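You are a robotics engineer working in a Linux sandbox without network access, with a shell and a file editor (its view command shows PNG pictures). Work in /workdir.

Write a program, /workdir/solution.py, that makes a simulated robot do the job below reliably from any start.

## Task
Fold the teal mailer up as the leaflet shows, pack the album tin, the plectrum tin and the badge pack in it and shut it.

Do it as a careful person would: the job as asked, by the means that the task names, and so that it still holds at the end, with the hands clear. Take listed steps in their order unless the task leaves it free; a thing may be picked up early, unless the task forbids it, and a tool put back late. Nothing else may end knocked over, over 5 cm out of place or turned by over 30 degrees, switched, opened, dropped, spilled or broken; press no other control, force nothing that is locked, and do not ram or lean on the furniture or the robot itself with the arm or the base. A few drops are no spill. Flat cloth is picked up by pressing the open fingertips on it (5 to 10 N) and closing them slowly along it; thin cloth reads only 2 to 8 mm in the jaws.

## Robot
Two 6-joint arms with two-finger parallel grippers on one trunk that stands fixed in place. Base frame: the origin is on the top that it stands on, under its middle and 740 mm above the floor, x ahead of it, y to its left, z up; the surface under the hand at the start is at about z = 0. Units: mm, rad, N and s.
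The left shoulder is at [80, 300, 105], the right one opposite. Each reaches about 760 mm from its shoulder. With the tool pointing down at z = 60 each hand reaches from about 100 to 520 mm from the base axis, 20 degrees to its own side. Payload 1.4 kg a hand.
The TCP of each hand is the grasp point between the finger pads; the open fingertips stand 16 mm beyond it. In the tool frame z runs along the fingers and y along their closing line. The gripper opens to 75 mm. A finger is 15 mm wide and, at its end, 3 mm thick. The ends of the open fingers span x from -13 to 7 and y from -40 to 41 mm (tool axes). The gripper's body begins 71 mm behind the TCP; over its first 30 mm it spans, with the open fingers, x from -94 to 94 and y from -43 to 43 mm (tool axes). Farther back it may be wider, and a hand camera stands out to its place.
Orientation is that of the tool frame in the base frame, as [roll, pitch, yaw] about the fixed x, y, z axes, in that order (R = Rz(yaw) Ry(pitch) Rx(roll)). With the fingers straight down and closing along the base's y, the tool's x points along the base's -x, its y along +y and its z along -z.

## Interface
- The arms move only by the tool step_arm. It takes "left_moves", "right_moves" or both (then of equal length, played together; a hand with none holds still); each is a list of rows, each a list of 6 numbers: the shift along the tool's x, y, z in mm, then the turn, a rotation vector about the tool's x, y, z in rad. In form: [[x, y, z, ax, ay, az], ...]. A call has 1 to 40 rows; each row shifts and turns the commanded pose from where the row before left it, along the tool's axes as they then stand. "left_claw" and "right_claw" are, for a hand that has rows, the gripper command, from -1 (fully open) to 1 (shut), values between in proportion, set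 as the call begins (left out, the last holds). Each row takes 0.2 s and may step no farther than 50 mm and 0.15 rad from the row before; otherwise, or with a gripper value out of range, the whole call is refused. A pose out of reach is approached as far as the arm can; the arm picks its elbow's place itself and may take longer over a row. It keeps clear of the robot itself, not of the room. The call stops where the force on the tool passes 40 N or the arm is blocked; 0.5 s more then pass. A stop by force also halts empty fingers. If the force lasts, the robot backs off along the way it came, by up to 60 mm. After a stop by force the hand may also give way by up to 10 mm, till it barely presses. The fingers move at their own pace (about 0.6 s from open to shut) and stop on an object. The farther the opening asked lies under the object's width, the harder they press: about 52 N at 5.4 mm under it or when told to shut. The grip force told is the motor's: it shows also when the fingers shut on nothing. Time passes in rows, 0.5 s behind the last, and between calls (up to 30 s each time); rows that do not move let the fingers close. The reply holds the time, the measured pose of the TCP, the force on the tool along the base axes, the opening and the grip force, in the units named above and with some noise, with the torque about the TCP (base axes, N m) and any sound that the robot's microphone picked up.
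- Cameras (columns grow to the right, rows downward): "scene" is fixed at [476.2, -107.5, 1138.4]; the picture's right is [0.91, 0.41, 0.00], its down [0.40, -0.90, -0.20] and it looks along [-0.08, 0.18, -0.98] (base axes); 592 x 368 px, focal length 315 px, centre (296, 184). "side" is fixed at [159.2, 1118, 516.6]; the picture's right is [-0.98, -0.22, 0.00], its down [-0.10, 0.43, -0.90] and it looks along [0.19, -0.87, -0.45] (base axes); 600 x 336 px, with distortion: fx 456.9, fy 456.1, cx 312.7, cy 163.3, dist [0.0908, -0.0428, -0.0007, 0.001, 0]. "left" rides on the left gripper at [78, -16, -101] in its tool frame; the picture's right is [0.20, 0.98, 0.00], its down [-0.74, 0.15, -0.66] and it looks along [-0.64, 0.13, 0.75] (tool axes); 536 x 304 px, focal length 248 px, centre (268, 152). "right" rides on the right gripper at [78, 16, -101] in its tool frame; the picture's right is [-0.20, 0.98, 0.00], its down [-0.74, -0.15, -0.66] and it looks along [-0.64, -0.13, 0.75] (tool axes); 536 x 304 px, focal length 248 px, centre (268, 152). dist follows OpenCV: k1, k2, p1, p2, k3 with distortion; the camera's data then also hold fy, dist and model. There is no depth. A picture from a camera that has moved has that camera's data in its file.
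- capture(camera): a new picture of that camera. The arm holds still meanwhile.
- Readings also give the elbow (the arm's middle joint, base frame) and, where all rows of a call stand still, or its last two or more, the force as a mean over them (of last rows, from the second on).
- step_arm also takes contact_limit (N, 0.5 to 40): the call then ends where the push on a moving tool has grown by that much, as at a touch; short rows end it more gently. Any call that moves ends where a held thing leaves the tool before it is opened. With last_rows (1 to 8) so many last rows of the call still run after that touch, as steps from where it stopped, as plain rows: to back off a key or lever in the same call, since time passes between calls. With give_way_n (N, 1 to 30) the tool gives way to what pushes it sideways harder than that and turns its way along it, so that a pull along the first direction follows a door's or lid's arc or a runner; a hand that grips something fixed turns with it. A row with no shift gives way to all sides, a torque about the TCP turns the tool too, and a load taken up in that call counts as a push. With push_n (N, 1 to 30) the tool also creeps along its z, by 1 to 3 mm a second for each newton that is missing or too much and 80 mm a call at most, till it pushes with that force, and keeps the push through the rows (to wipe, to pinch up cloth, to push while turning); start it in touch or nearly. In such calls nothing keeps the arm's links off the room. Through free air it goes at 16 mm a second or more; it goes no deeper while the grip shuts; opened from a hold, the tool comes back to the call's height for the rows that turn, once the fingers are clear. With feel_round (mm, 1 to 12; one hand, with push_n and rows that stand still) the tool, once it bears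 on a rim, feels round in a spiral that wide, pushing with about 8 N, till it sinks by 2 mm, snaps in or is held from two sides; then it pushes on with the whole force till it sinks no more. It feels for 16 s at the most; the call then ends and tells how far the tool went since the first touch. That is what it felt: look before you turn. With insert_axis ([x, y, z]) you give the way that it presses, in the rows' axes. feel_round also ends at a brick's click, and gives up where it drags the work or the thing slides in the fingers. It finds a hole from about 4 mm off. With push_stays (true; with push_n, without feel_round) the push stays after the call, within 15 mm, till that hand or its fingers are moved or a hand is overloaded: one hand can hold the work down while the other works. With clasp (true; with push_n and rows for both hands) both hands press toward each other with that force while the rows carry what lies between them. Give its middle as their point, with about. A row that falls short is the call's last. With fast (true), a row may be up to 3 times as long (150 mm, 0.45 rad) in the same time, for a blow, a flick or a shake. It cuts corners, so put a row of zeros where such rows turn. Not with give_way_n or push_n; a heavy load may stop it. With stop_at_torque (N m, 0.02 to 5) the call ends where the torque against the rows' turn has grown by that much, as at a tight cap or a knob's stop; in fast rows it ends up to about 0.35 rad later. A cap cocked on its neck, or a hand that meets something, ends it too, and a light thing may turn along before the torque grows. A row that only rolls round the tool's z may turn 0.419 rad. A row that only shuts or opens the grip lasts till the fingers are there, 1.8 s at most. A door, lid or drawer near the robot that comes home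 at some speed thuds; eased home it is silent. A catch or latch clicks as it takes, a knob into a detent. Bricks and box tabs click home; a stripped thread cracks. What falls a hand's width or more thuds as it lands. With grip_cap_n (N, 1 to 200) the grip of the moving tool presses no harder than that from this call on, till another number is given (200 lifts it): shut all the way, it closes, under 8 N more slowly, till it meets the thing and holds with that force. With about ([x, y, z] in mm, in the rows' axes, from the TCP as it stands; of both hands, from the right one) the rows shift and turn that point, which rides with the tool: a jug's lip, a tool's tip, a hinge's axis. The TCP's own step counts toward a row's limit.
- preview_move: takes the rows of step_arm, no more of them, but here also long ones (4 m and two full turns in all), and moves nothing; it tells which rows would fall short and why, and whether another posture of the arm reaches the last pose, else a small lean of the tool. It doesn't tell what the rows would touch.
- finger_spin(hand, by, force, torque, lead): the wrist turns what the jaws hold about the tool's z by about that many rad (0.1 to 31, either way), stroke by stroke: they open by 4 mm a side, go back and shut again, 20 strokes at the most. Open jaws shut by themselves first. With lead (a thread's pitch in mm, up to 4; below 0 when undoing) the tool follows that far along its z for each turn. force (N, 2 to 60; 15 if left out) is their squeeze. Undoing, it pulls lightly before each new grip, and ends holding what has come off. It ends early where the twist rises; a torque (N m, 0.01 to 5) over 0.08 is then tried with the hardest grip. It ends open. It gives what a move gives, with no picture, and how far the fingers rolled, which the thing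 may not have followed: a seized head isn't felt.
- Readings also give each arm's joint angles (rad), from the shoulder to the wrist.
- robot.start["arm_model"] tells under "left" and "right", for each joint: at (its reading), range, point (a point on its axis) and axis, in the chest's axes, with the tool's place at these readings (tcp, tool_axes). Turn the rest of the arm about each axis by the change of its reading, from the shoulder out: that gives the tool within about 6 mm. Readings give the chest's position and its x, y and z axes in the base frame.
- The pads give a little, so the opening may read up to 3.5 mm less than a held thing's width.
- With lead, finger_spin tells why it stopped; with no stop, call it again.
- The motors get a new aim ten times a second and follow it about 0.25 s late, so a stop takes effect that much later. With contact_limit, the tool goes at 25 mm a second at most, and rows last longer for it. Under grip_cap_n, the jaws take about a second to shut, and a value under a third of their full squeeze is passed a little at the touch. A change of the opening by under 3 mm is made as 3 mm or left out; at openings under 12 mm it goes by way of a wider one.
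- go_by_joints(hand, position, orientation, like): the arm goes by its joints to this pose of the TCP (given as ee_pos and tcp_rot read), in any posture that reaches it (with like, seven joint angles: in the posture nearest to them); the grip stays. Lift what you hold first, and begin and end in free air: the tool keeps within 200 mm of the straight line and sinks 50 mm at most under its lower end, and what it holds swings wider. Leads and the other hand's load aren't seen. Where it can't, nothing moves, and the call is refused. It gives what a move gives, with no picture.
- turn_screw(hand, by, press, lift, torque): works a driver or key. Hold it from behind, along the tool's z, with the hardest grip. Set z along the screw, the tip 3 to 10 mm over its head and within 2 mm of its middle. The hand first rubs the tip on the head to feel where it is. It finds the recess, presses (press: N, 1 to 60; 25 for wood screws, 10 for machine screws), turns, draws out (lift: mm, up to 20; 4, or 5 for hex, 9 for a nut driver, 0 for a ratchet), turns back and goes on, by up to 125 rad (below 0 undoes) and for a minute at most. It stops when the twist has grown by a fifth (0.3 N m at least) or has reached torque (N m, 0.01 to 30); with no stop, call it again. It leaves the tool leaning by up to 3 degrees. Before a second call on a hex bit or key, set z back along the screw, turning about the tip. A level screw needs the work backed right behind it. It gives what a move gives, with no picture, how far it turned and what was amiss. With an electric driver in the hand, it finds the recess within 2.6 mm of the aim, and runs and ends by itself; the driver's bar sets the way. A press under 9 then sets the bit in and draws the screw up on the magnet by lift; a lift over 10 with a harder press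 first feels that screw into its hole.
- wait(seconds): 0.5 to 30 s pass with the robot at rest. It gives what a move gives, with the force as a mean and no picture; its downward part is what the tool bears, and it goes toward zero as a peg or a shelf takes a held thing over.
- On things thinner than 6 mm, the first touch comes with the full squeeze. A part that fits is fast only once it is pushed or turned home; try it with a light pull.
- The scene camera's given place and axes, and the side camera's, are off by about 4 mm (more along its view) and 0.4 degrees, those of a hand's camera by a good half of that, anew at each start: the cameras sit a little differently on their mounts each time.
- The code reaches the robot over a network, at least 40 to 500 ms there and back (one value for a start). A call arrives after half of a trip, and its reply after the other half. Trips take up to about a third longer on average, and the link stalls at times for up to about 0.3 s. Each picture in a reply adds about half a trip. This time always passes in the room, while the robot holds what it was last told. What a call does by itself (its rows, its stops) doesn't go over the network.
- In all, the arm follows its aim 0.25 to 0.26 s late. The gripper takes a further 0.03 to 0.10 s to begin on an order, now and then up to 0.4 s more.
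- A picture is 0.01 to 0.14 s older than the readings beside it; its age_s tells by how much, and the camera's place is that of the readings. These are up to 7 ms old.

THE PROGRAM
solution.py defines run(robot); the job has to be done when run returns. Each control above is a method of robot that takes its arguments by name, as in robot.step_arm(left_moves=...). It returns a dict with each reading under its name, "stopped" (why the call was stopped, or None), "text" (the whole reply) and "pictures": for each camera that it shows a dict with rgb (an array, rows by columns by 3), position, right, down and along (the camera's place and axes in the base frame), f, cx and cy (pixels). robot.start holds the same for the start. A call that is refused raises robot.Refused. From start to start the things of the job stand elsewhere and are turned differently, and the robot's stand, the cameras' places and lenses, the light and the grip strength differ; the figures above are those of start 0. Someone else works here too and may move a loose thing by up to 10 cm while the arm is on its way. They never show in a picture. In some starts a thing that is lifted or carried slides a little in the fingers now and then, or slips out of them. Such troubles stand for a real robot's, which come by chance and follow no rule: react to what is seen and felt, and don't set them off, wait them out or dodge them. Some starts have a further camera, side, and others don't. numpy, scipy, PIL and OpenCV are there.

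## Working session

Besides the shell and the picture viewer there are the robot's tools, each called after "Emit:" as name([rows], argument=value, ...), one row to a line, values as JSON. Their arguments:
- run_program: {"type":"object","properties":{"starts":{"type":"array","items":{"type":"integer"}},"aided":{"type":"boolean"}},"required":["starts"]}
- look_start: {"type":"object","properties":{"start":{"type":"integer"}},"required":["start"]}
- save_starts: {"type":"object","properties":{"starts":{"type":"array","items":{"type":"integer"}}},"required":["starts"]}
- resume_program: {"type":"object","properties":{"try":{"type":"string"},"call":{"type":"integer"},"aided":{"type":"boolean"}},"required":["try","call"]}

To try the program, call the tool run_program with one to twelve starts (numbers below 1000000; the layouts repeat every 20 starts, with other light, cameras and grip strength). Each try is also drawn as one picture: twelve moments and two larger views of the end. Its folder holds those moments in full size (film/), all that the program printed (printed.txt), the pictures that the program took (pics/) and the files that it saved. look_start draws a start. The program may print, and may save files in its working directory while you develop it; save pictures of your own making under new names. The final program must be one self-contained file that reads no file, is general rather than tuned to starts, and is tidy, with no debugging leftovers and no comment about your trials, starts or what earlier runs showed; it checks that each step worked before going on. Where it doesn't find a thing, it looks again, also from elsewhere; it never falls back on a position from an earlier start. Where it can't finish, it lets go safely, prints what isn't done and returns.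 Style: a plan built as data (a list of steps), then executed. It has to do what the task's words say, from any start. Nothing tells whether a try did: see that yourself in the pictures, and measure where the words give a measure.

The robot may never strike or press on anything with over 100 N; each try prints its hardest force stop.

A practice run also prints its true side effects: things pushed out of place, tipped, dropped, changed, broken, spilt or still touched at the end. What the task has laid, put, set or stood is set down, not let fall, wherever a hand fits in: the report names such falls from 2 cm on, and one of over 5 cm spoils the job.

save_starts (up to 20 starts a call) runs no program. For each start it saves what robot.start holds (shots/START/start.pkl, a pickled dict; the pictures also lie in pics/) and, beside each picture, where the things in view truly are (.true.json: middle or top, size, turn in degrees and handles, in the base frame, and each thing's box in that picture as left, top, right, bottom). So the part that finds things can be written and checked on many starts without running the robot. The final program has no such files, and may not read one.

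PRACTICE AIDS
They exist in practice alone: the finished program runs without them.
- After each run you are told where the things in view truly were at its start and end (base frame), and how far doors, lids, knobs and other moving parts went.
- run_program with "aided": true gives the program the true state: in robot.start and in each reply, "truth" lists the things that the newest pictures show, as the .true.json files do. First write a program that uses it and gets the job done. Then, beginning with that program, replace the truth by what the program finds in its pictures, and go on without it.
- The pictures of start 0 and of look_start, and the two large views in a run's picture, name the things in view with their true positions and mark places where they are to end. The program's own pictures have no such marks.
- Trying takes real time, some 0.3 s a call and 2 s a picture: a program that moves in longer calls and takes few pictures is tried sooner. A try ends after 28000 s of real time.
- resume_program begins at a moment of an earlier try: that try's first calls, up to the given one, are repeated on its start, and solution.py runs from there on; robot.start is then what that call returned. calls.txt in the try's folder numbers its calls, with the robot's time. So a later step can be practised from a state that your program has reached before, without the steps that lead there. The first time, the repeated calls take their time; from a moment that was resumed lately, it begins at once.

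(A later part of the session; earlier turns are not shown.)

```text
truly, at the end (base frame, mm): teal mailer middle [317.0, -30.0, 2.0], turned -89.0 degrees; album tin middle [325.0, -34.0, 11.0], turned -179.0 degrees; teal mailer inside top [321.0, -30.0, 3.0], turned -89.0 degrees; plectrum tin middle [329.0, -34.0, 27.0], turned -179.0 degrees; badge pack middle [328.0, -34.0, 43.0], turned 0.0 degrees; teal mailer right wall top middle [318.0, -126.0, 75.0], turned to 80.0 degrees (shut 90.0, open 0.0); teal mailer right front ear middle [285.0, -126.0, 37.0], turned to 89.5 degrees (shut 90.0, open 0.0); teal mailer right outer wall middle [318.0, -129.0, 38.0], turned to 89.7 degrees (shut 90.0, open 0.0); teal mailer right inner wall middle [318.0, -122.0, 40.0], turned to 99.3 degrees (shut 90.0, open 0.0); teal mailer right lid wing middle [320.0, -118.0, 45.0], turned to 89.2 degrees (shut 90.0, open 0.0); teal mailer right back ear middle [350.0, -125.0, 36.0], turned to 89.5 degrees (shut 90.0, open 0.0); mailer leaflet middle [629.0, 505.0, 133.0], turned -90.0 degrees; teal mailer left wall top middle [316.0, 65.0, 75.0], turned to 81.1 degrees (shut 90.0, open 0.0); teal mailer left outer wall middle [316.0, 68.0, 38.0], turned to 89.7 degrees (shut 90.0, open 0.0); teal mailer left front ear middle [284.0, 64.0, 37.0], turned to 89.5 degrees (shut 90.0, open 0.0); teal mailer left inner wall middle [316.0, 61.0, 40.0], turned to 98.3 degrees (shut 90.0, open 0.0)
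truly, parts that move: teal mailer left inner wall turns from 90 (shut) to 0 (open) degrees: 0 at the start, -0.1 to 106.5 on the way, 98.3 at the end; teal mailer left wall top turns from 90 (shut) to 0 (open) degrees: 0 at the start, 0 to 98.2 on the way, 81.1 at the end; teal mailer left outer wall turns from 90 (shut) to 0 (open) degrees: -0 at the start, -0.1 to 89.9 on the way, 89.7 at the end; teal mailer left front ear turns from 90 (shut) to 0 (open) degrees: -0 at the start, -37.1 to 165.6 on the way, 89.5 at the end; teal mailer left back ear turns from 90 (shut) to 0 (open) degrees: 0 at the start, -41.3 to 169.1 on the way, 89.5 at the end; teal mailer tuck flap turns from 90 (shut) to 0 (open) degrees: -0 at the start, -0 to 132.4 on the way, 88.4 at the end; teal mailer right lid wing turns from 90 (shut) to 0 (open) degrees: 0 at the start, 0 to 101.9 on the way, 89.2 at the end; teal mailer left lid wing turns from 90 (shut) to 0 (open) degrees: 0 at the start, 0 to 172 on the way, 103.2 at the end

484 F=89 B=91 L=91 T=88 lFE=90 lBE=90 lWg=103 lO=90 lW=81 lI=98 rFE=90 rBE=90 rWg=89 rO=90 rW=80 rI=99 @317,-30,0,-89

start 74: the program ran to its end; ended at 140 s after 83 calls; force stops 1, the hardest at 40 N; side effects: none; picture: runs/066_start74/film.png
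truly, at the start (base frame, mm): teal mailer middle [185.0, 136.0, 2.0], turned 175.0 degrees; album tin middle [243.0, -288.0, 8.0], turned -178.0 degrees; teal mailer inside top [185.0, 132.0, 3.0], turned 175.0 degrees; plectrum tin middle [354.0, -378.0, 8.0], turned 104.0 degrees; badge pack middle [346.0, -175.0, 8.0], turned -4.0 degrees; teal mailer left front ear middle [314.0, 220.0, 2.0], turned to -0.0 degrees (shut 90.0, open 0.0); teal mailer left inner wall middle [399.0, 119.0, 2.0], turned to 0.0 degrees (shut 90.0, open 0.0); teal mailer left wall top middle [360.0, 122.0, 2.0], turned to 0.0 degrees (shut 90.0, open 0.0); teal mailer left outer wall middle [320.0, 125.0, 2.0], turned to -0.0 degrees (shut 90.0, open 0.0); mailer leaflet middle [579.0, 455.0, 133.0], turned -90.0 degrees; teal mailer front wall middle [193.0, 231.0, 2.0], turned to 0.0 degrees (shut 90.0, open 0.0); teal mailer left lid wing middle [284.0, -62.0, 2.0], turned to 0.0 degrees (shut 90.0, open 0.0); teal mailer left back ear middle [299.0, 32.0, 2.0], turned to 0.0 degrees (shut 90.0, open 0.0); teal mailer tuck flap middle [163.0, -143.0, 2.0], turned to -0.0 degrees (shut 90.0, open 0.0); teal mailer right front ear middle [72.0, 240.0, 2.0], turned to -0.0 degrees (shut 90.0, open 0.0); teal mailer lid middle [170.0, -53.0, 2.0], turned to -0.0 degrees (shut 90.0, open 0.0)
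truly, at the end (base frame, mm): teal mailer middle [224.0, 64.0, 2.0], turned 155.0 degrees; album tin middle [294.0, -416.0, 8.0], turned -179.0 degrees; teal mailer inside top [222.0, 61.0, 3.0], turned 155.0 degrees; plectrum tin middle [399.0, -414.0, 8.0], turned -178.0 degrees; badge pack middle [493.0, -413.0, 8.0], turned 0.0 degrees; mailer leaflet middle [579.0, 455.0, 133.0], turned -90.0 degrees; teal mailer right front ear middle [153.0, 201.0, 2.0], turned to 0.1 degrees (shut 90.0, open 0.0); teal mailer left lid wing middle [249.0, -155.0, 2.0], turned to 0.1 degrees (shut 90.0, open 0.0); teal mailer front wall middle [264.0, 151.0, 2.0], turned to -0.0 degrees (shut 90.0, open 0.0); teal mailer tuck flap middle [108.0, -190.0, 2.0], turned to 0.0 degrees (shut 90.0, open 0.0); bench video light middle [246.0, 760.0, 257.0], turned 54.0 degrees; teal mailer lid middle [145.0, -108.0, 2.0], turned to -0.0 degrees (shut 90.0, open 0.0); teal mailer left front ear middle [374.0, 99.0, 2.0], turned to 0.0 degrees (shut 90.0, open 0.0); teal mailer right outer wall middle [101.0, 121.0, 2.0], turned to 0.0 degrees (shut 90.0, open 0.0); teal mailer right wall top middle [65.0, 137.0, 2.0], turned to 0.0 degrees (shut 90.0, open 0.0); teal mailer left back ear middle [295.0, -72.0, 2.0], turned to 0.1 degrees (shut 90.0, open 0.0)
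truly, parts that move: teal mailer left front ear turns from 90 (shut) to 0 (open) degrees: -0 at the start, -0 to -0 on the way, 0 at the end; teal mailer left inner wall turns from 90 (shut) to 0 (open) degrees: 0 at the start, 0 to 0 on the way, -0 at the end; teal mailer left wall top turns from 90 (shut) to 0 (open) degrees: 0 at the start, 0 to 0.2 on the way, 0.1 at the end; teal mailer left outer wall turns from 90 (shut) to 0 (open) degrees: -0 at the start, -0 to -0 on the way, 0 at the end; teal mailer front wall turns from 90 (shut) to 0 (open) degrees: 0 at the start, 0 to 0.1 on the way, -0 at the end; teal mailer left lid wing turns from 90 (shut) to 0 (open) degrees: 0 at the start, 0 to 0.1 on the way, 0.1 at the end; teal mailer left back ear turns from 90 (shut) to 0 (open) degrees: 0 at the start, 0 to 0.1 on the way, 0.1 at the end; teal mailer tuck flap turns from 90 (shut) to 0 (open) degrees: -0 at the start, -0 to -0 on the way, 0 at the end
!79 the hands cannot get at the mailer.
!81 the hands cannot get at the mailer.
!83 the hands cannot get at the mailer.
FAILED slide the mailer into place
83  @224,64,0,155

start 75: the program ran to its end; ended at 815 s after 452 calls; force stops 0; side effects: none; picture: runs/066_start75/film.png
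truly, at the start (base frame, mm): teal mailer middle [346.0, 16.0, 2.0], turned 37.0 degrees; album tin middle [278.0, -255.0, 8.0], turned -164.0 degrees; teal mailer inside top [343.0, 20.0, 3.0], turned 37.0 degrees; plectrum tin middle [376.0, -351.0, 8.0], turned 163.0 degrees; badge pack middle [472.0, -194.0, 8.0], turned -41.0 degrees; teal mailer right lid wing middle [322.0, 236.0, 2.0], turned to 0.0 degrees (shut 90.0, open 0.0); teal mailer right back ear middle [385.0, 165.0, 2.0], turned to 0.0 degrees (shut 90.0, open 0.0); teal mailer left front ear middle [306.0, -132.0, 2.0], turned to -0.0 degrees (shut 90.0, open 0.0); teal mailer right inner wall middle [516.0, 146.0, 2.0], turned to 0.0 degrees (shut 90.0, open 0.0); teal mailer right wall top middle [485.0, 122.0, 2.0], turned to 0.0 degrees (shut 90.0, open 0.0); teal mailer right outer wall middle [453.0, 98.0, 2.0], turned to -0.0 degrees (shut 90.0, open 0.0); teal mailer lid middle [231.0, 167.0, 2.0], turned to -0.0 degrees (shut 90.0, open 0.0); teal mailer tuck flap middle [176.0, 239.0, 2.0], turned to -0.0 degrees (shut 90.0, open 0.0); teal mailer back wall middle [288.0, 93.0, 2.0], turned to -0.0 degrees (shut 90.0, open 0.0); teal mailer front wall middle [403.0, -59.0, 2.0], turned to 0.0 degrees (shut 90.0, open 0.0); teal mailer left outer wall middle [238.0, -65.0, 2.0], turned to -0.0 degrees (shut 90.0, open 0.0)
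truly, at the end (base frame, mm): teal mailer middle [313.0, -29.0, 2.0], turned -90.0 degrees; album tin middle [322.0, -27.0, 11.0], turned -180.0 degrees; teal mailer inside top [317.0, -29.0, 3.0], turned -90.0 degrees; plectrum tin middle [327.0, -21.0, 27.0], turned 178.0 degrees; badge pack middle [323.0, -25.0, 43.0], turned 1.0 degrees; teal mailer right wall top middle [312.0, -124.0, 75.0], turned to 80.0 degrees (shut 90.0, open 0.0); teal mailer right front ear middle [279.0, -124.0, 37.0], turned to 89.5 degrees (shut 90.0, open 0.0); teal mailer right outer wall middle [312.0, -128.0, 38.0], turned to 89.7 degrees (shut 90.0, open 0.0); teal mailer right inner wall middle [312.0, -121.0, 40.0], turned to 99.4 degrees (shut 90.0, open 0.0); teal mailer right lid wing middle [314.0, -117.0, 45.0], turned to 89.2 degrees (shut 90.0, open 0.0); teal mailer right back ear middle [344.0, -124.0, 36.0], turned to 89.5 degrees (shut 90.0, open 0.0); mailer leaflet middle [629.0, 505.0, 133.0], turned -90.0 degrees; teal mailer left wall top middle [313.0, 66.0, 75.0], turned to 81.7 degrees (shut 90.0, open 0.0); teal mailer left outer wall middle [313.0, 69.0, 38.0], turned to 89.7 degrees (shut 90.0, open 0.0); teal mailer left front ear middle [280.0, 66.0, 37.0], turned to 89.5 degrees (shut 90.0, open 0.0); teal mailer left inner wall middle [313.0, 62.0, 40.0], turned to 97.7 degrees (shut 90.0, open 0.0)
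truly, parts that move: teal mailer right lid wing turns from 90 (shut) to 0 (open) degrees: 0 at the start, 0 to 109.8 on the way, 89.2 at the end; teal mailer right back ear turns from 90 (shut) to 0 (open) degrees: 0 at the start, -35.6 to 172 on the way, 89.5 at the end; teal mailer left front ear turns from 90 (shut) to 0 (open) degrees: -0 at the start, -49.5 to 169.5 on the way, 89.5 at the end; teal mailer right inner wall turns from 90 (shut) to 0 (open) degrees: 0 at the start, 0 to 111.2 on the way, 99.4 at the end; teal mailer right wall top turns from 90 (shut) to 0 (open) degrees: 0 at the start, -0.1 to 97.8 on the way, 80 at the end; teal mailer right outer wall turns from 90 (shut) to 0 (open) degrees: -0 at the start, -0 to 90.3 on the way, 89.7 at the end; teal mailer lid turns from 90 (shut) to 0 (open) degrees: -0 at the start, -1.5 to 91.3 on the way, 91.3 at the end; teal mailer tuck flap turns from 90 (shut) to 0 (open) degrees: -0 at the start, -0 to 127.1 on the way, 88.4 at the end

452 F=89 B=91 L=91 T=88 lFE=90 lBE=90 lWg=103 lO=90 lW=82 lI=98 rFE=90 rBE=90 rWg=89 rO=90 rW=80 rI=99 @313,-29,0,-90

start 76: the program ran to its end; ended at 935 s after 439 calls; force stops 0; side effects: none; picture: runs/066_start76/film.png
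truly, at the start (base frame, mm): teal mailer middle [371.0, 120.0, 2.0], turned 13.0 degrees; album tin middle [261.0, -226.0, 8.0], turned 121.0 degrees; teal mailer inside top [370.0, 124.0, 3.0], turned 13.0 degrees; plectrum tin middle [377.0, -272.0, 8.0], turned 107.0 degrees; badge pack middle [506.0, -113.0, 8.0], turned 86.0 degrees; teal mailer right lid wing middle [440.0, 330.0, 2.0], turned to 0.0 degrees (shut 90.0, open 0.0); teal mailer lid middle [328.0, 305.0, 2.0], turned to -0.0 degrees (shut 90.0, open 0.0); teal mailer back wall middle [349.0, 213.0, 2.0], turned to -0.0 degrees (shut 90.0, open 0.0); teal mailer right back ear middle [468.0, 239.0, 2.0], turned to 0.0 degrees (shut 90.0, open 0.0); teal mailer tuck flap middle [308.0, 393.0, 2.0], turned to -0.0 degrees (shut 90.0, open 0.0); teal mailer left lid wing middle [217.0, 279.0, 2.0], turned to 0.0 degrees (shut 90.0, open 0.0); teal mailer right outer wall middle [502.0, 150.0, 2.0], turned to -0.0 degrees (shut 90.0, open 0.0); teal mailer left back ear middle [231.0, 184.0, 2.0], turned to 0.0 degrees (shut 90.0, open 0.0); teal mailer right wall top middle [541.0, 159.0, 2.0], turned to 0.0 degrees (shut 90.0, open 0.0); teal mailer right inner wall middle [579.0, 168.0, 2.0], turned to 0.0 degrees (shut 90.0, open 0.0); teal mailer left outer wall middle [239.0, 90.0, 2.0], turned to -0.0 degrees (shut 90.0, open 0.0)
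truly, at the end (base frame, mm): teal mailer middle [326.0, -19.0, 2.0], turned -86.0 degrees; album tin middle [334.0, -20.0, 11.0], turned 4.0 degrees; teal mailer inside top [330.0, -19.0, 3.0], turned -86.0 degrees; plectrum tin middle [337.0, -19.0, 27.0], turned -176.0 degrees; teal mailer right wall top middle [332.0, -114.0, 75.0], turned to 80.5 degrees (shut 90.0, open 0.0); teal mailer right outer wall middle [333.0, -117.0, 38.0], turned to 89.7 degrees (shut 90.0, open 0.0); teal mailer right inner wall middle [332.0, -110.0, 40.0], turned to 98.8 degrees (shut 90.0, open 0.0); teal mailer right lid wing middle [333.0, -106.0, 45.0], turned to 89.2 degrees (shut 90.0, open 0.0); teal mailer right back ear middle [364.0, -111.0, 36.0], turned to 89.5 degrees (shut 90.0, open 0.0); mailer leaflet middle [629.0, 505.0, 133.0], turned -90.0 degrees; teal mailer left wall top middle [319.0, 76.0, 75.0], turned to 81.6 degrees (shut 90.0, open 0.0); teal mailer left outer wall middle [319.0, 79.0, 38.0], turned to 89.7 degrees (shut 90.0, open 0.0); teal mailer left front ear middle [286.0, 74.0, 37.0], turned to 89.5 degrees (shut 90.0, open 0.0); teal mailer left inner wall middle [319.0, 72.0, 40.0], turned to 97.8 degrees (shut 90.0, open 0.0); teal mailer left back ear middle [351.0, 78.0, 36.0], turned to 89.5 degrees (shut 90.0, open 0.0); teal mailer left lid wing middle [321.0, 62.0, 46.0], turned to 103.1 degrees (shut 90.0, open 0.0)
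truly, parts that move: teal mailer right lid wing turns from 90 (shut) to 0 (open) degrees: 0 at the start, 0 to 110 on the way, 89.2 at the end; teal mailer lid turns from 90 (shut) to 0 (open) degrees: -0 at the start, -6.8 to 91.3 on the way, 91.3 at the end; teal mailer back wall turns from 90 (shut) to 0 (open) degrees: -0 at the start, -0 to 155 on the way, 91 at the end; teal mailer right back ear turns from 90 (shut) to 0 (open) degrees: 0 at the start, -50.3 to 171.8 on the way, 89.5 at the end; teal mailer tuck flap turns from 90 (shut) to 0 (open) degrees: -0 at the start, -0 to 127.7 on the way, 88.4 at the end; teal mailer left lid wing turns from 90 (shut) to 0 (open) degrees: 0 at the start, -0.5 to 172 on the way, 103.1 at the end; teal mailer right outer wall turns from 90 (shut) to 0 (open) degrees: -0 at the start, -0 to 90.3 on the way, 89.7 at the end; teal mailer left back ear turns from 90 (shut) to 0 (open) degrees: 0 at the start, -50.3 to 172 on the way, 89.5 at the end

439 F=89 B=91 L=91 T=88 lFE=90 lBE=90 lWg=103 lO=90 lW=82 lI=98 rFE=90 rBE=90 rWg=89 rO=90 rW=80 rI=99 @326,-19,0,-86

start 77: the program ran to its end; ended at 857 s after 454 calls; force stops 0; side effects: none; picture: runs/066_start77/film.png
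truly, at the start (base frame, mm): teal mailer middle [310.0, 102.0, 2.0], turned -95.0 degrees; album tin middle [199.0, -232.0, 8.0], turned -86.0 degrees; teal mailer inside top [314.0, 102.0, 3.0], turned -95.0 degrees; plectrum tin middle [345.0, -228.0, 8.0], turned -33.0 degrees; badge pack middle [492.0, -181.0, 8.0], turned -99.0 degrees; teal mailer left inner wall middle [330.0, 315.0, 2.0], turned to 0.0 degrees (shut 90.0, open 0.0); teal mailer left wall top middle [327.0, 276.0, 2.0], turned to 0.0 degrees (shut 90.0, open 0.0); teal mailer left back ear middle [415.0, 214.0, 2.0], turned to 0.0 degrees (shut 90.0, open 0.0); teal mailer left outer wall middle [323.0, 237.0, 2.0], turned to -0.0 degrees (shut 90.0, open 0.0); teal mailer left lid wing middle [509.0, 198.0, 2.0], turned to 0.0 degrees (shut 90.0, open 0.0); teal mailer left front ear middle [228.0, 232.0, 2.0], turned to -0.0 degrees (shut 90.0, open 0.0); teal mailer back wall middle [405.0, 93.0, 2.0], turned to -0.0 degrees (shut 90.0, open 0.0); teal mailer right inner wall middle [290.0, -111.0, 2.0], turned to 0.0 degrees (shut 90.0, open 0.0); teal mailer lid middle [499.0, 85.0, 2.0], turned to -0.0 degrees (shut 90.0, open 0.0); teal mailer right wall top middle [294.0, -72.0, 2.0], turned to 0.0 degrees (shut 90.0, open 0.0); teal mailer front wall middle [215.0, 111.0, 2.0], turned to -0.0 degrees (shut 90.0, open 0.0)
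truly, at the end (base frame, mm): teal mailer middle [308.0, -21.0, 2.0], turned -89.0 degrees; album tin middle [317.0, -24.0, 11.0], turned -179.0 degrees; teal mailer inside top [312.0, -21.0, 3.0], turned -89.0 degrees; plectrum tin middle [318.0, -22.0, 27.0], turned 1.0 degrees; badge pack middle [319.0, -23.0, 43.0], turned -179.0 degrees; teal mailer right wall top middle [310.0, -116.0, 75.0], turned to 80.0 degrees (shut 90.0, open 0.0); teal mailer right outer wall middle [310.0, -119.0, 38.0], turned to 89.7 degrees (shut 90.0, open 0.0); teal mailer right front ear middle [277.0, -117.0, 37.0], turned to 89.5 degrees (shut 90.0, open 0.0); teal mailer right inner wall middle [310.0, -112.0, 40.0], turned to 99.3 degrees (shut 90.0, open 0.0); teal mailer right lid wing middle [311.0, -108.0, 45.0], turned to 89.2 degrees (shut 90.0, open 0.0); teal mailer right back ear middle [342.0, -115.0, 36.0], turned to 89.5 degrees (shut 90.0, open 0.0); mailer leaflet middle [629.0, 505.0, 133.0], turned -90.0 degrees; teal mailer left wall top middle [306.0, 74.0, 75.0], turned to 81.7 degrees (shut 90.0, open 0.0); teal mailer left outer wall middle [306.0, 78.0, 38.0], turned to 89.7 degrees (shut 90.0, open 0.0); teal mailer left front ear middle [273.0, 74.0, 37.0], turned to 89.5 degrees (shut 90.0, open 0.0); teal mailer left inner wall middle [306.0, 70.0, 40.0], turned to 97.7 degrees (shut 90.0, open 0.0)
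truly, parts that move: teal mailer left inner wall turns from 90 (shut) to 0 (open) degrees: 0 at the start, -0.1 to 102.6 on the way, 97.7 at the end; teal mailer left wall top turns from 90 (shut) to 0 (open) degrees: 0 at the start, 0 to 98.2 on the way, 81.7 at the end; teal mailer left back ear turns from 90 (shut) to 0 (open) degrees: 0 at the start, -41.7 to 171.4 on the way, 89.5 at the end; teal mailer left outer wall turns from 90 (shut) to 0 (open) degrees: -0 at the start, -0.1 to 90.3 on the way, 89.7 at the end; teal mailer left lid wing turns from 90 (shut) to 0 (open) degrees: 0 at the start, 0 to 172 on the way, 103.2 at the end; teal mailer left front ear turns from 90 (shut) to 0 (open) degrees: -0 at the start, -38.1 to 169 on the way, 89.5 at the end; teal mailer back wall turns from 90 (shut) to 0 (open) degrees: -0 at the start, -0.1 to 152.6 on the way, 91 at the end; teal mailer right inner wall turns from 90 (shut) to 0 (open) degrees: 0 at the start, 0 to 109.9 on the way, 99.3 at the end

454 F=89 B=91 L=91 T=88 lFE=90 lBE=90 lWg=103 lO=90 lW=82 lI=98 rFE=90 rBE=90 rWg=89 rO=90 rW=80 rI=99 @308,-21,0,-89

start 78: the program ran to its end; ended at 913 s after 499 calls; force stops 0; side effects: none; picture: runs/066_start78/film.png
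truly, at the start (base frame, mm): teal mailer middle [296.0, 179.0, 2.0], turned 179.0 degrees; album tin middle [244.0, -201.0, 8.0], turned -85.0 degrees; teal mailer inside top [296.0, 175.0, 3.0], turned 179.0 degrees; plectrum tin middle [445.0, -129.0, 8.0], turned -108.0 degrees; badge pack middle [585.0, -63.0, 8.0], turned 80.0 degrees; teal mailer left front ear middle [419.0, 271.0, 2.0], turned to -0.0 degrees (shut 90.0, open 0.0); teal mailer front wall middle [298.0, 274.0, 2.0], turned to 0.0 degrees (shut 90.0, open 0.0); teal mailer left outer wall middle [431.0, 176.0, 2.0], turned to -0.0 degrees (shut 90.0, open 0.0); teal mailer left wall top middle [471.0, 175.0, 2.0], turned to 0.0 degrees (shut 90.0, open 0.0); teal mailer left inner wall middle [510.0, 174.0, 2.0], turned to 0.0 degrees (shut 90.0, open 0.0); teal mailer left back ear middle [415.0, 82.0, 2.0], turned to 0.0 degrees (shut 90.0, open 0.0); teal mailer right front ear middle [177.0, 276.0, 2.0], turned to -0.0 degrees (shut 90.0, open 0.0); teal mailer tuck flap middle [290.0, -101.0, 2.0], turned to -0.0 degrees (shut 90.0, open 0.0); teal mailer back wall middle [294.0, 83.0, 2.0], turned to -0.0 degrees (shut 90.0, open 0.0); teal mailer right outer wall middle [161.0, 182.0, 2.0], turned to -0.0 degrees (shut 90.0, open 0.0); teal mailer left lid wing middle [406.0, -13.0, 2.0], turned to 0.0 degrees (shut 90.0, open 0.0)
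truly, at the end (base frame, mm): teal mailer middle [324.0, -34.0, 2.0], turned -89.0 degrees; album tin middle [332.0, -35.0, 11.0], turned -179.0 degrees; teal mailer inside top [328.0, -34.0, 3.0], turned -89.0 degrees; plectrum tin middle [333.0, -37.0, 27.0], turned -179.0 degrees; badge pack middle [335.0, -36.0, 43.0], turned 1.0 degrees; teal mailer right wall top middle [326.0, -129.0, 75.0], turned to 81.0 degrees (shut 90.0, open 0.0); teal mailer right front ear middle [293.0, -130.0, 37.0], turned to 89.5 degrees (shut 90.0, open 0.0); teal mailer right outer wall middle [326.0, -133.0, 38.0], turned to 89.7 degrees (shut 90.0, open 0.0); teal mailer right inner wall middle [326.0, -126.0, 40.0], turned to 98.4 degrees (shut 90.0, open 0.0); teal mailer right lid wing middle [327.0, -122.0, 45.0], turned to 89.2 degrees (shut 90.0, open 0.0); teal mailer right back ear middle [358.0, -129.0, 36.0], turned to 89.5 degrees (shut 90.0, open 0.0); mailer leaflet middle [629.0, 505.0, 133.0], turned -90.0 degrees; teal mailer left wall top middle [322.0, 61.0, 75.0], turned to 80.4 degrees (shut 90.0, open 0.0); teal mailer left outer wall middle [322.0, 64.0, 38.0], turned to 89.7 degrees (shut 90.0, open 0.0); teal mailer left front ear middle [289.0, 60.0, 37.0], turned to 89.5 degrees (shut 90.0, open 0.0); teal mailer left inner wall middle [322.0, 57.0, 40.0], turned to 99.0 degrees (shut 90.0, open 0.0)
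truly, parts that move: teal mailer left front ear turns from 90 (shut) to 0 (open) degrees: -0 at the start, -38.8 to 168.4 on the way, 89.5 at the end; teal mailer front wall turns from 90 (shut) to 0 (open) degrees: 0 at the start, -0.1 to 150.6 on the way, 89.3 at the end; teal mailer left outer wall turns from 90 (shut) to 0 (open) degrees: -0 at the start, -0.7 to 90.3 on the way, 89.7 at the end; teal mailer left wall top turns from 90 (shut) to 0 (open) degrees: 0 at the start, 0 to 98.1 on the way, 80.4 at the end; teal mailer left inner wall turns from 90 (shut) to 0 (open) degrees: 0 at the start, -0.1 to 109.4 on the way, 99 at the end; teal mailer left back ear turns from 90 (shut) to 0 (open) degrees: 0 at the start, -36.2 to 153.3 on the way, 89.5 at the end; teal mailer right front ear turns from 90 (shut) to 0 (open) degrees: -0 at the start, -38.8 to 168.8 on the way, 89.5 at the end; teal mailer tuck flap turns from 90 (shut) to 0 (open) degrees: -0 at the start, -0 to 119.7 on the way, 88.4 at the end

499 F=89 B=91 L=91 T=88 lFE=90 lBE=90 lWg=103 lO=90 lW=80 lI=99 rFE=90 rBE=90 rWg=89 rO=90 rW=81 rI=98 @324,-34,0,-89

start 79: the program ran to its end; ended at 786 s after 459 calls; force stops 0; side effects: none; picture: runs/066_start79/film.png
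truly, at the start (base frame, mm): teal mailer middle [268.0, 130.0, 2.0], turned -114.0 degrees; album tin middle [531.0, -295.0, 8.0], turned -3.0 degrees; teal mailer inside top [271.0, 128.0, 3.0], turned -114.0 degrees; plectrum tin middle [295.0, -163.0, 8.0], turned -131.0 degrees; badge pack middle [494.0, -134.0, 8.0], turned -35.0 degrees; teal mailer left inner wall middle [355.0, 325.0, 2.0], turned to 0.0 degrees (shut 90.0, open 0.0); teal mailer left wall top middle [339.0, 290.0, 2.0], turned to 0.0 degrees (shut 90.0, open 0.0); teal mailer left outer wall middle [323.0, 253.0, 2.0], turned to -0.0 degrees (shut 90.0, open 0.0); teal mailer left back ear middle [403.0, 202.0, 2.0], turned to 0.0 degrees (shut 90.0, open 0.0); teal mailer left lid wing middle [487.0, 157.0, 2.0], turned to 0.0 degrees (shut 90.0, open 0.0); teal mailer left front ear middle [232.0, 279.0, 2.0], turned to -0.0 degrees (shut 90.0, open 0.0); teal mailer back wall middle [355.0, 91.0, 2.0], turned to -0.0 degrees (shut 90.0, open 0.0); teal mailer lid middle [441.0, 53.0, 2.0], turned to -0.0 degrees (shut 90.0, open 0.0); teal mailer front wall middle [181.0, 169.0, 2.0], turned to -0.0 degrees (shut 90.0, open 0.0); teal mailer right lid wing middle [394.0, -52.0, 2.0], turned to 0.0 degrees (shut 90.0, open 0.0); mailer leaflet middle [629.0, 505.0, 133.0], turned -90.0 degrees
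truly, at the end (base frame, mm): teal mailer middle [325.0, -24.0, 2.0], turned -88.0 degrees; album tin middle [333.0, -23.0, 11.0], turned 2.0 degrees; teal mailer inside top [329.0, -24.0, 3.0], turned -88.0 degrees; plectrum tin middle [330.0, -22.0, 27.0], turned 178.0 degrees; badge pack middle [330.0, -24.0, 43.0], turned 1.0 degrees; teal mailer right wall top middle [329.0, -119.0, 75.0], turned to 80.5 degrees (shut 90.0, open 0.0); teal mailer right front ear middle [296.0, -120.0, 37.0], turned to 89.5 degrees (shut 90.0, open 0.0); teal mailer right outer wall middle [329.0, -123.0, 38.0], turned to 89.7 degrees (shut 90.0, open 0.0); teal mailer right inner wall middle [329.0, -115.0, 40.0], turned to 98.9 degrees (shut 90.0, open 0.0); teal mailer right lid wing middle [330.0, -111.0, 45.0], turned to 89.2 degrees (shut 90.0, open 0.0); teal mailer right back ear middle [360.0, -118.0, 36.0], turned to 89.5 degrees (shut 90.0, open 0.0); mailer leaflet middle [629.0, 505.0, 133.0], turned -90.0 degrees; teal mailer left wall top middle [322.0, 71.0, 75.0], turned to 81.0 degrees (shut 90.0, open 0.0); teal mailer left outer wall middle [322.0, 74.0, 38.0], turned to 89.7 degrees (shut 90.0, open 0.0); teal mailer left front ear middle [289.0, 70.0, 37.0], turned to 89.5 degrees (shut 90.0, open 0.0); teal mailer left inner wall middle [322.0, 67.0, 40.0], turned to 98.4 degrees (shut 90.0, open 0.0)
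truly, parts that move: teal mailer left inner wall turns from 90 (shut) to 0 (open) degrees: 0 at the start, -0.1 to 111.9 on the way, 98.4 at the end; teal mailer left wall top turns from 90 (shut) to 0 (open) degrees: 0 at the start, 0 to 98.3 on the way, 81 at the end; teal mailer left outer wall turns from 90 (shut) to 0 (open) degrees: -0 at the start, -0.1 to 90.2 on the way, 89.7 at the end; teal mailer left back ear turns from 90 (shut) to 0 (open) degrees: 0 at the start, -42.8 to 171.9 on the way, 89.5 at the end; teal mailer left lid wing turns from 90 (shut) to 0 (open) degrees: 0 at the start, 0 to 172 on the way, 103.2 at the end; teal mailer left front ear turns from 90 (shut) to 0 (open) degrees: -0 at the start, -38.4 to 166 on the way, 89.5 at the end; teal mailer back wall turns from 90 (shut) to 0 (open) degrees: -0 at the start, -0 to 152.9 on the way, 91 at the end; teal mailer lid turns from 90 (shut) to 0 (open) degrees: -0 at the start, -1.8 to 91.3 on the way, 91.3 at the end

459 F=89 B=91 L=91 T=88 lFE=90 lBE=90 lWg=103 lO=90 lW=81 lI=98 rFE=90 rBE=90 rWg=89 rO=90 rW=80 rI=99 @325,-24,0,-88
```

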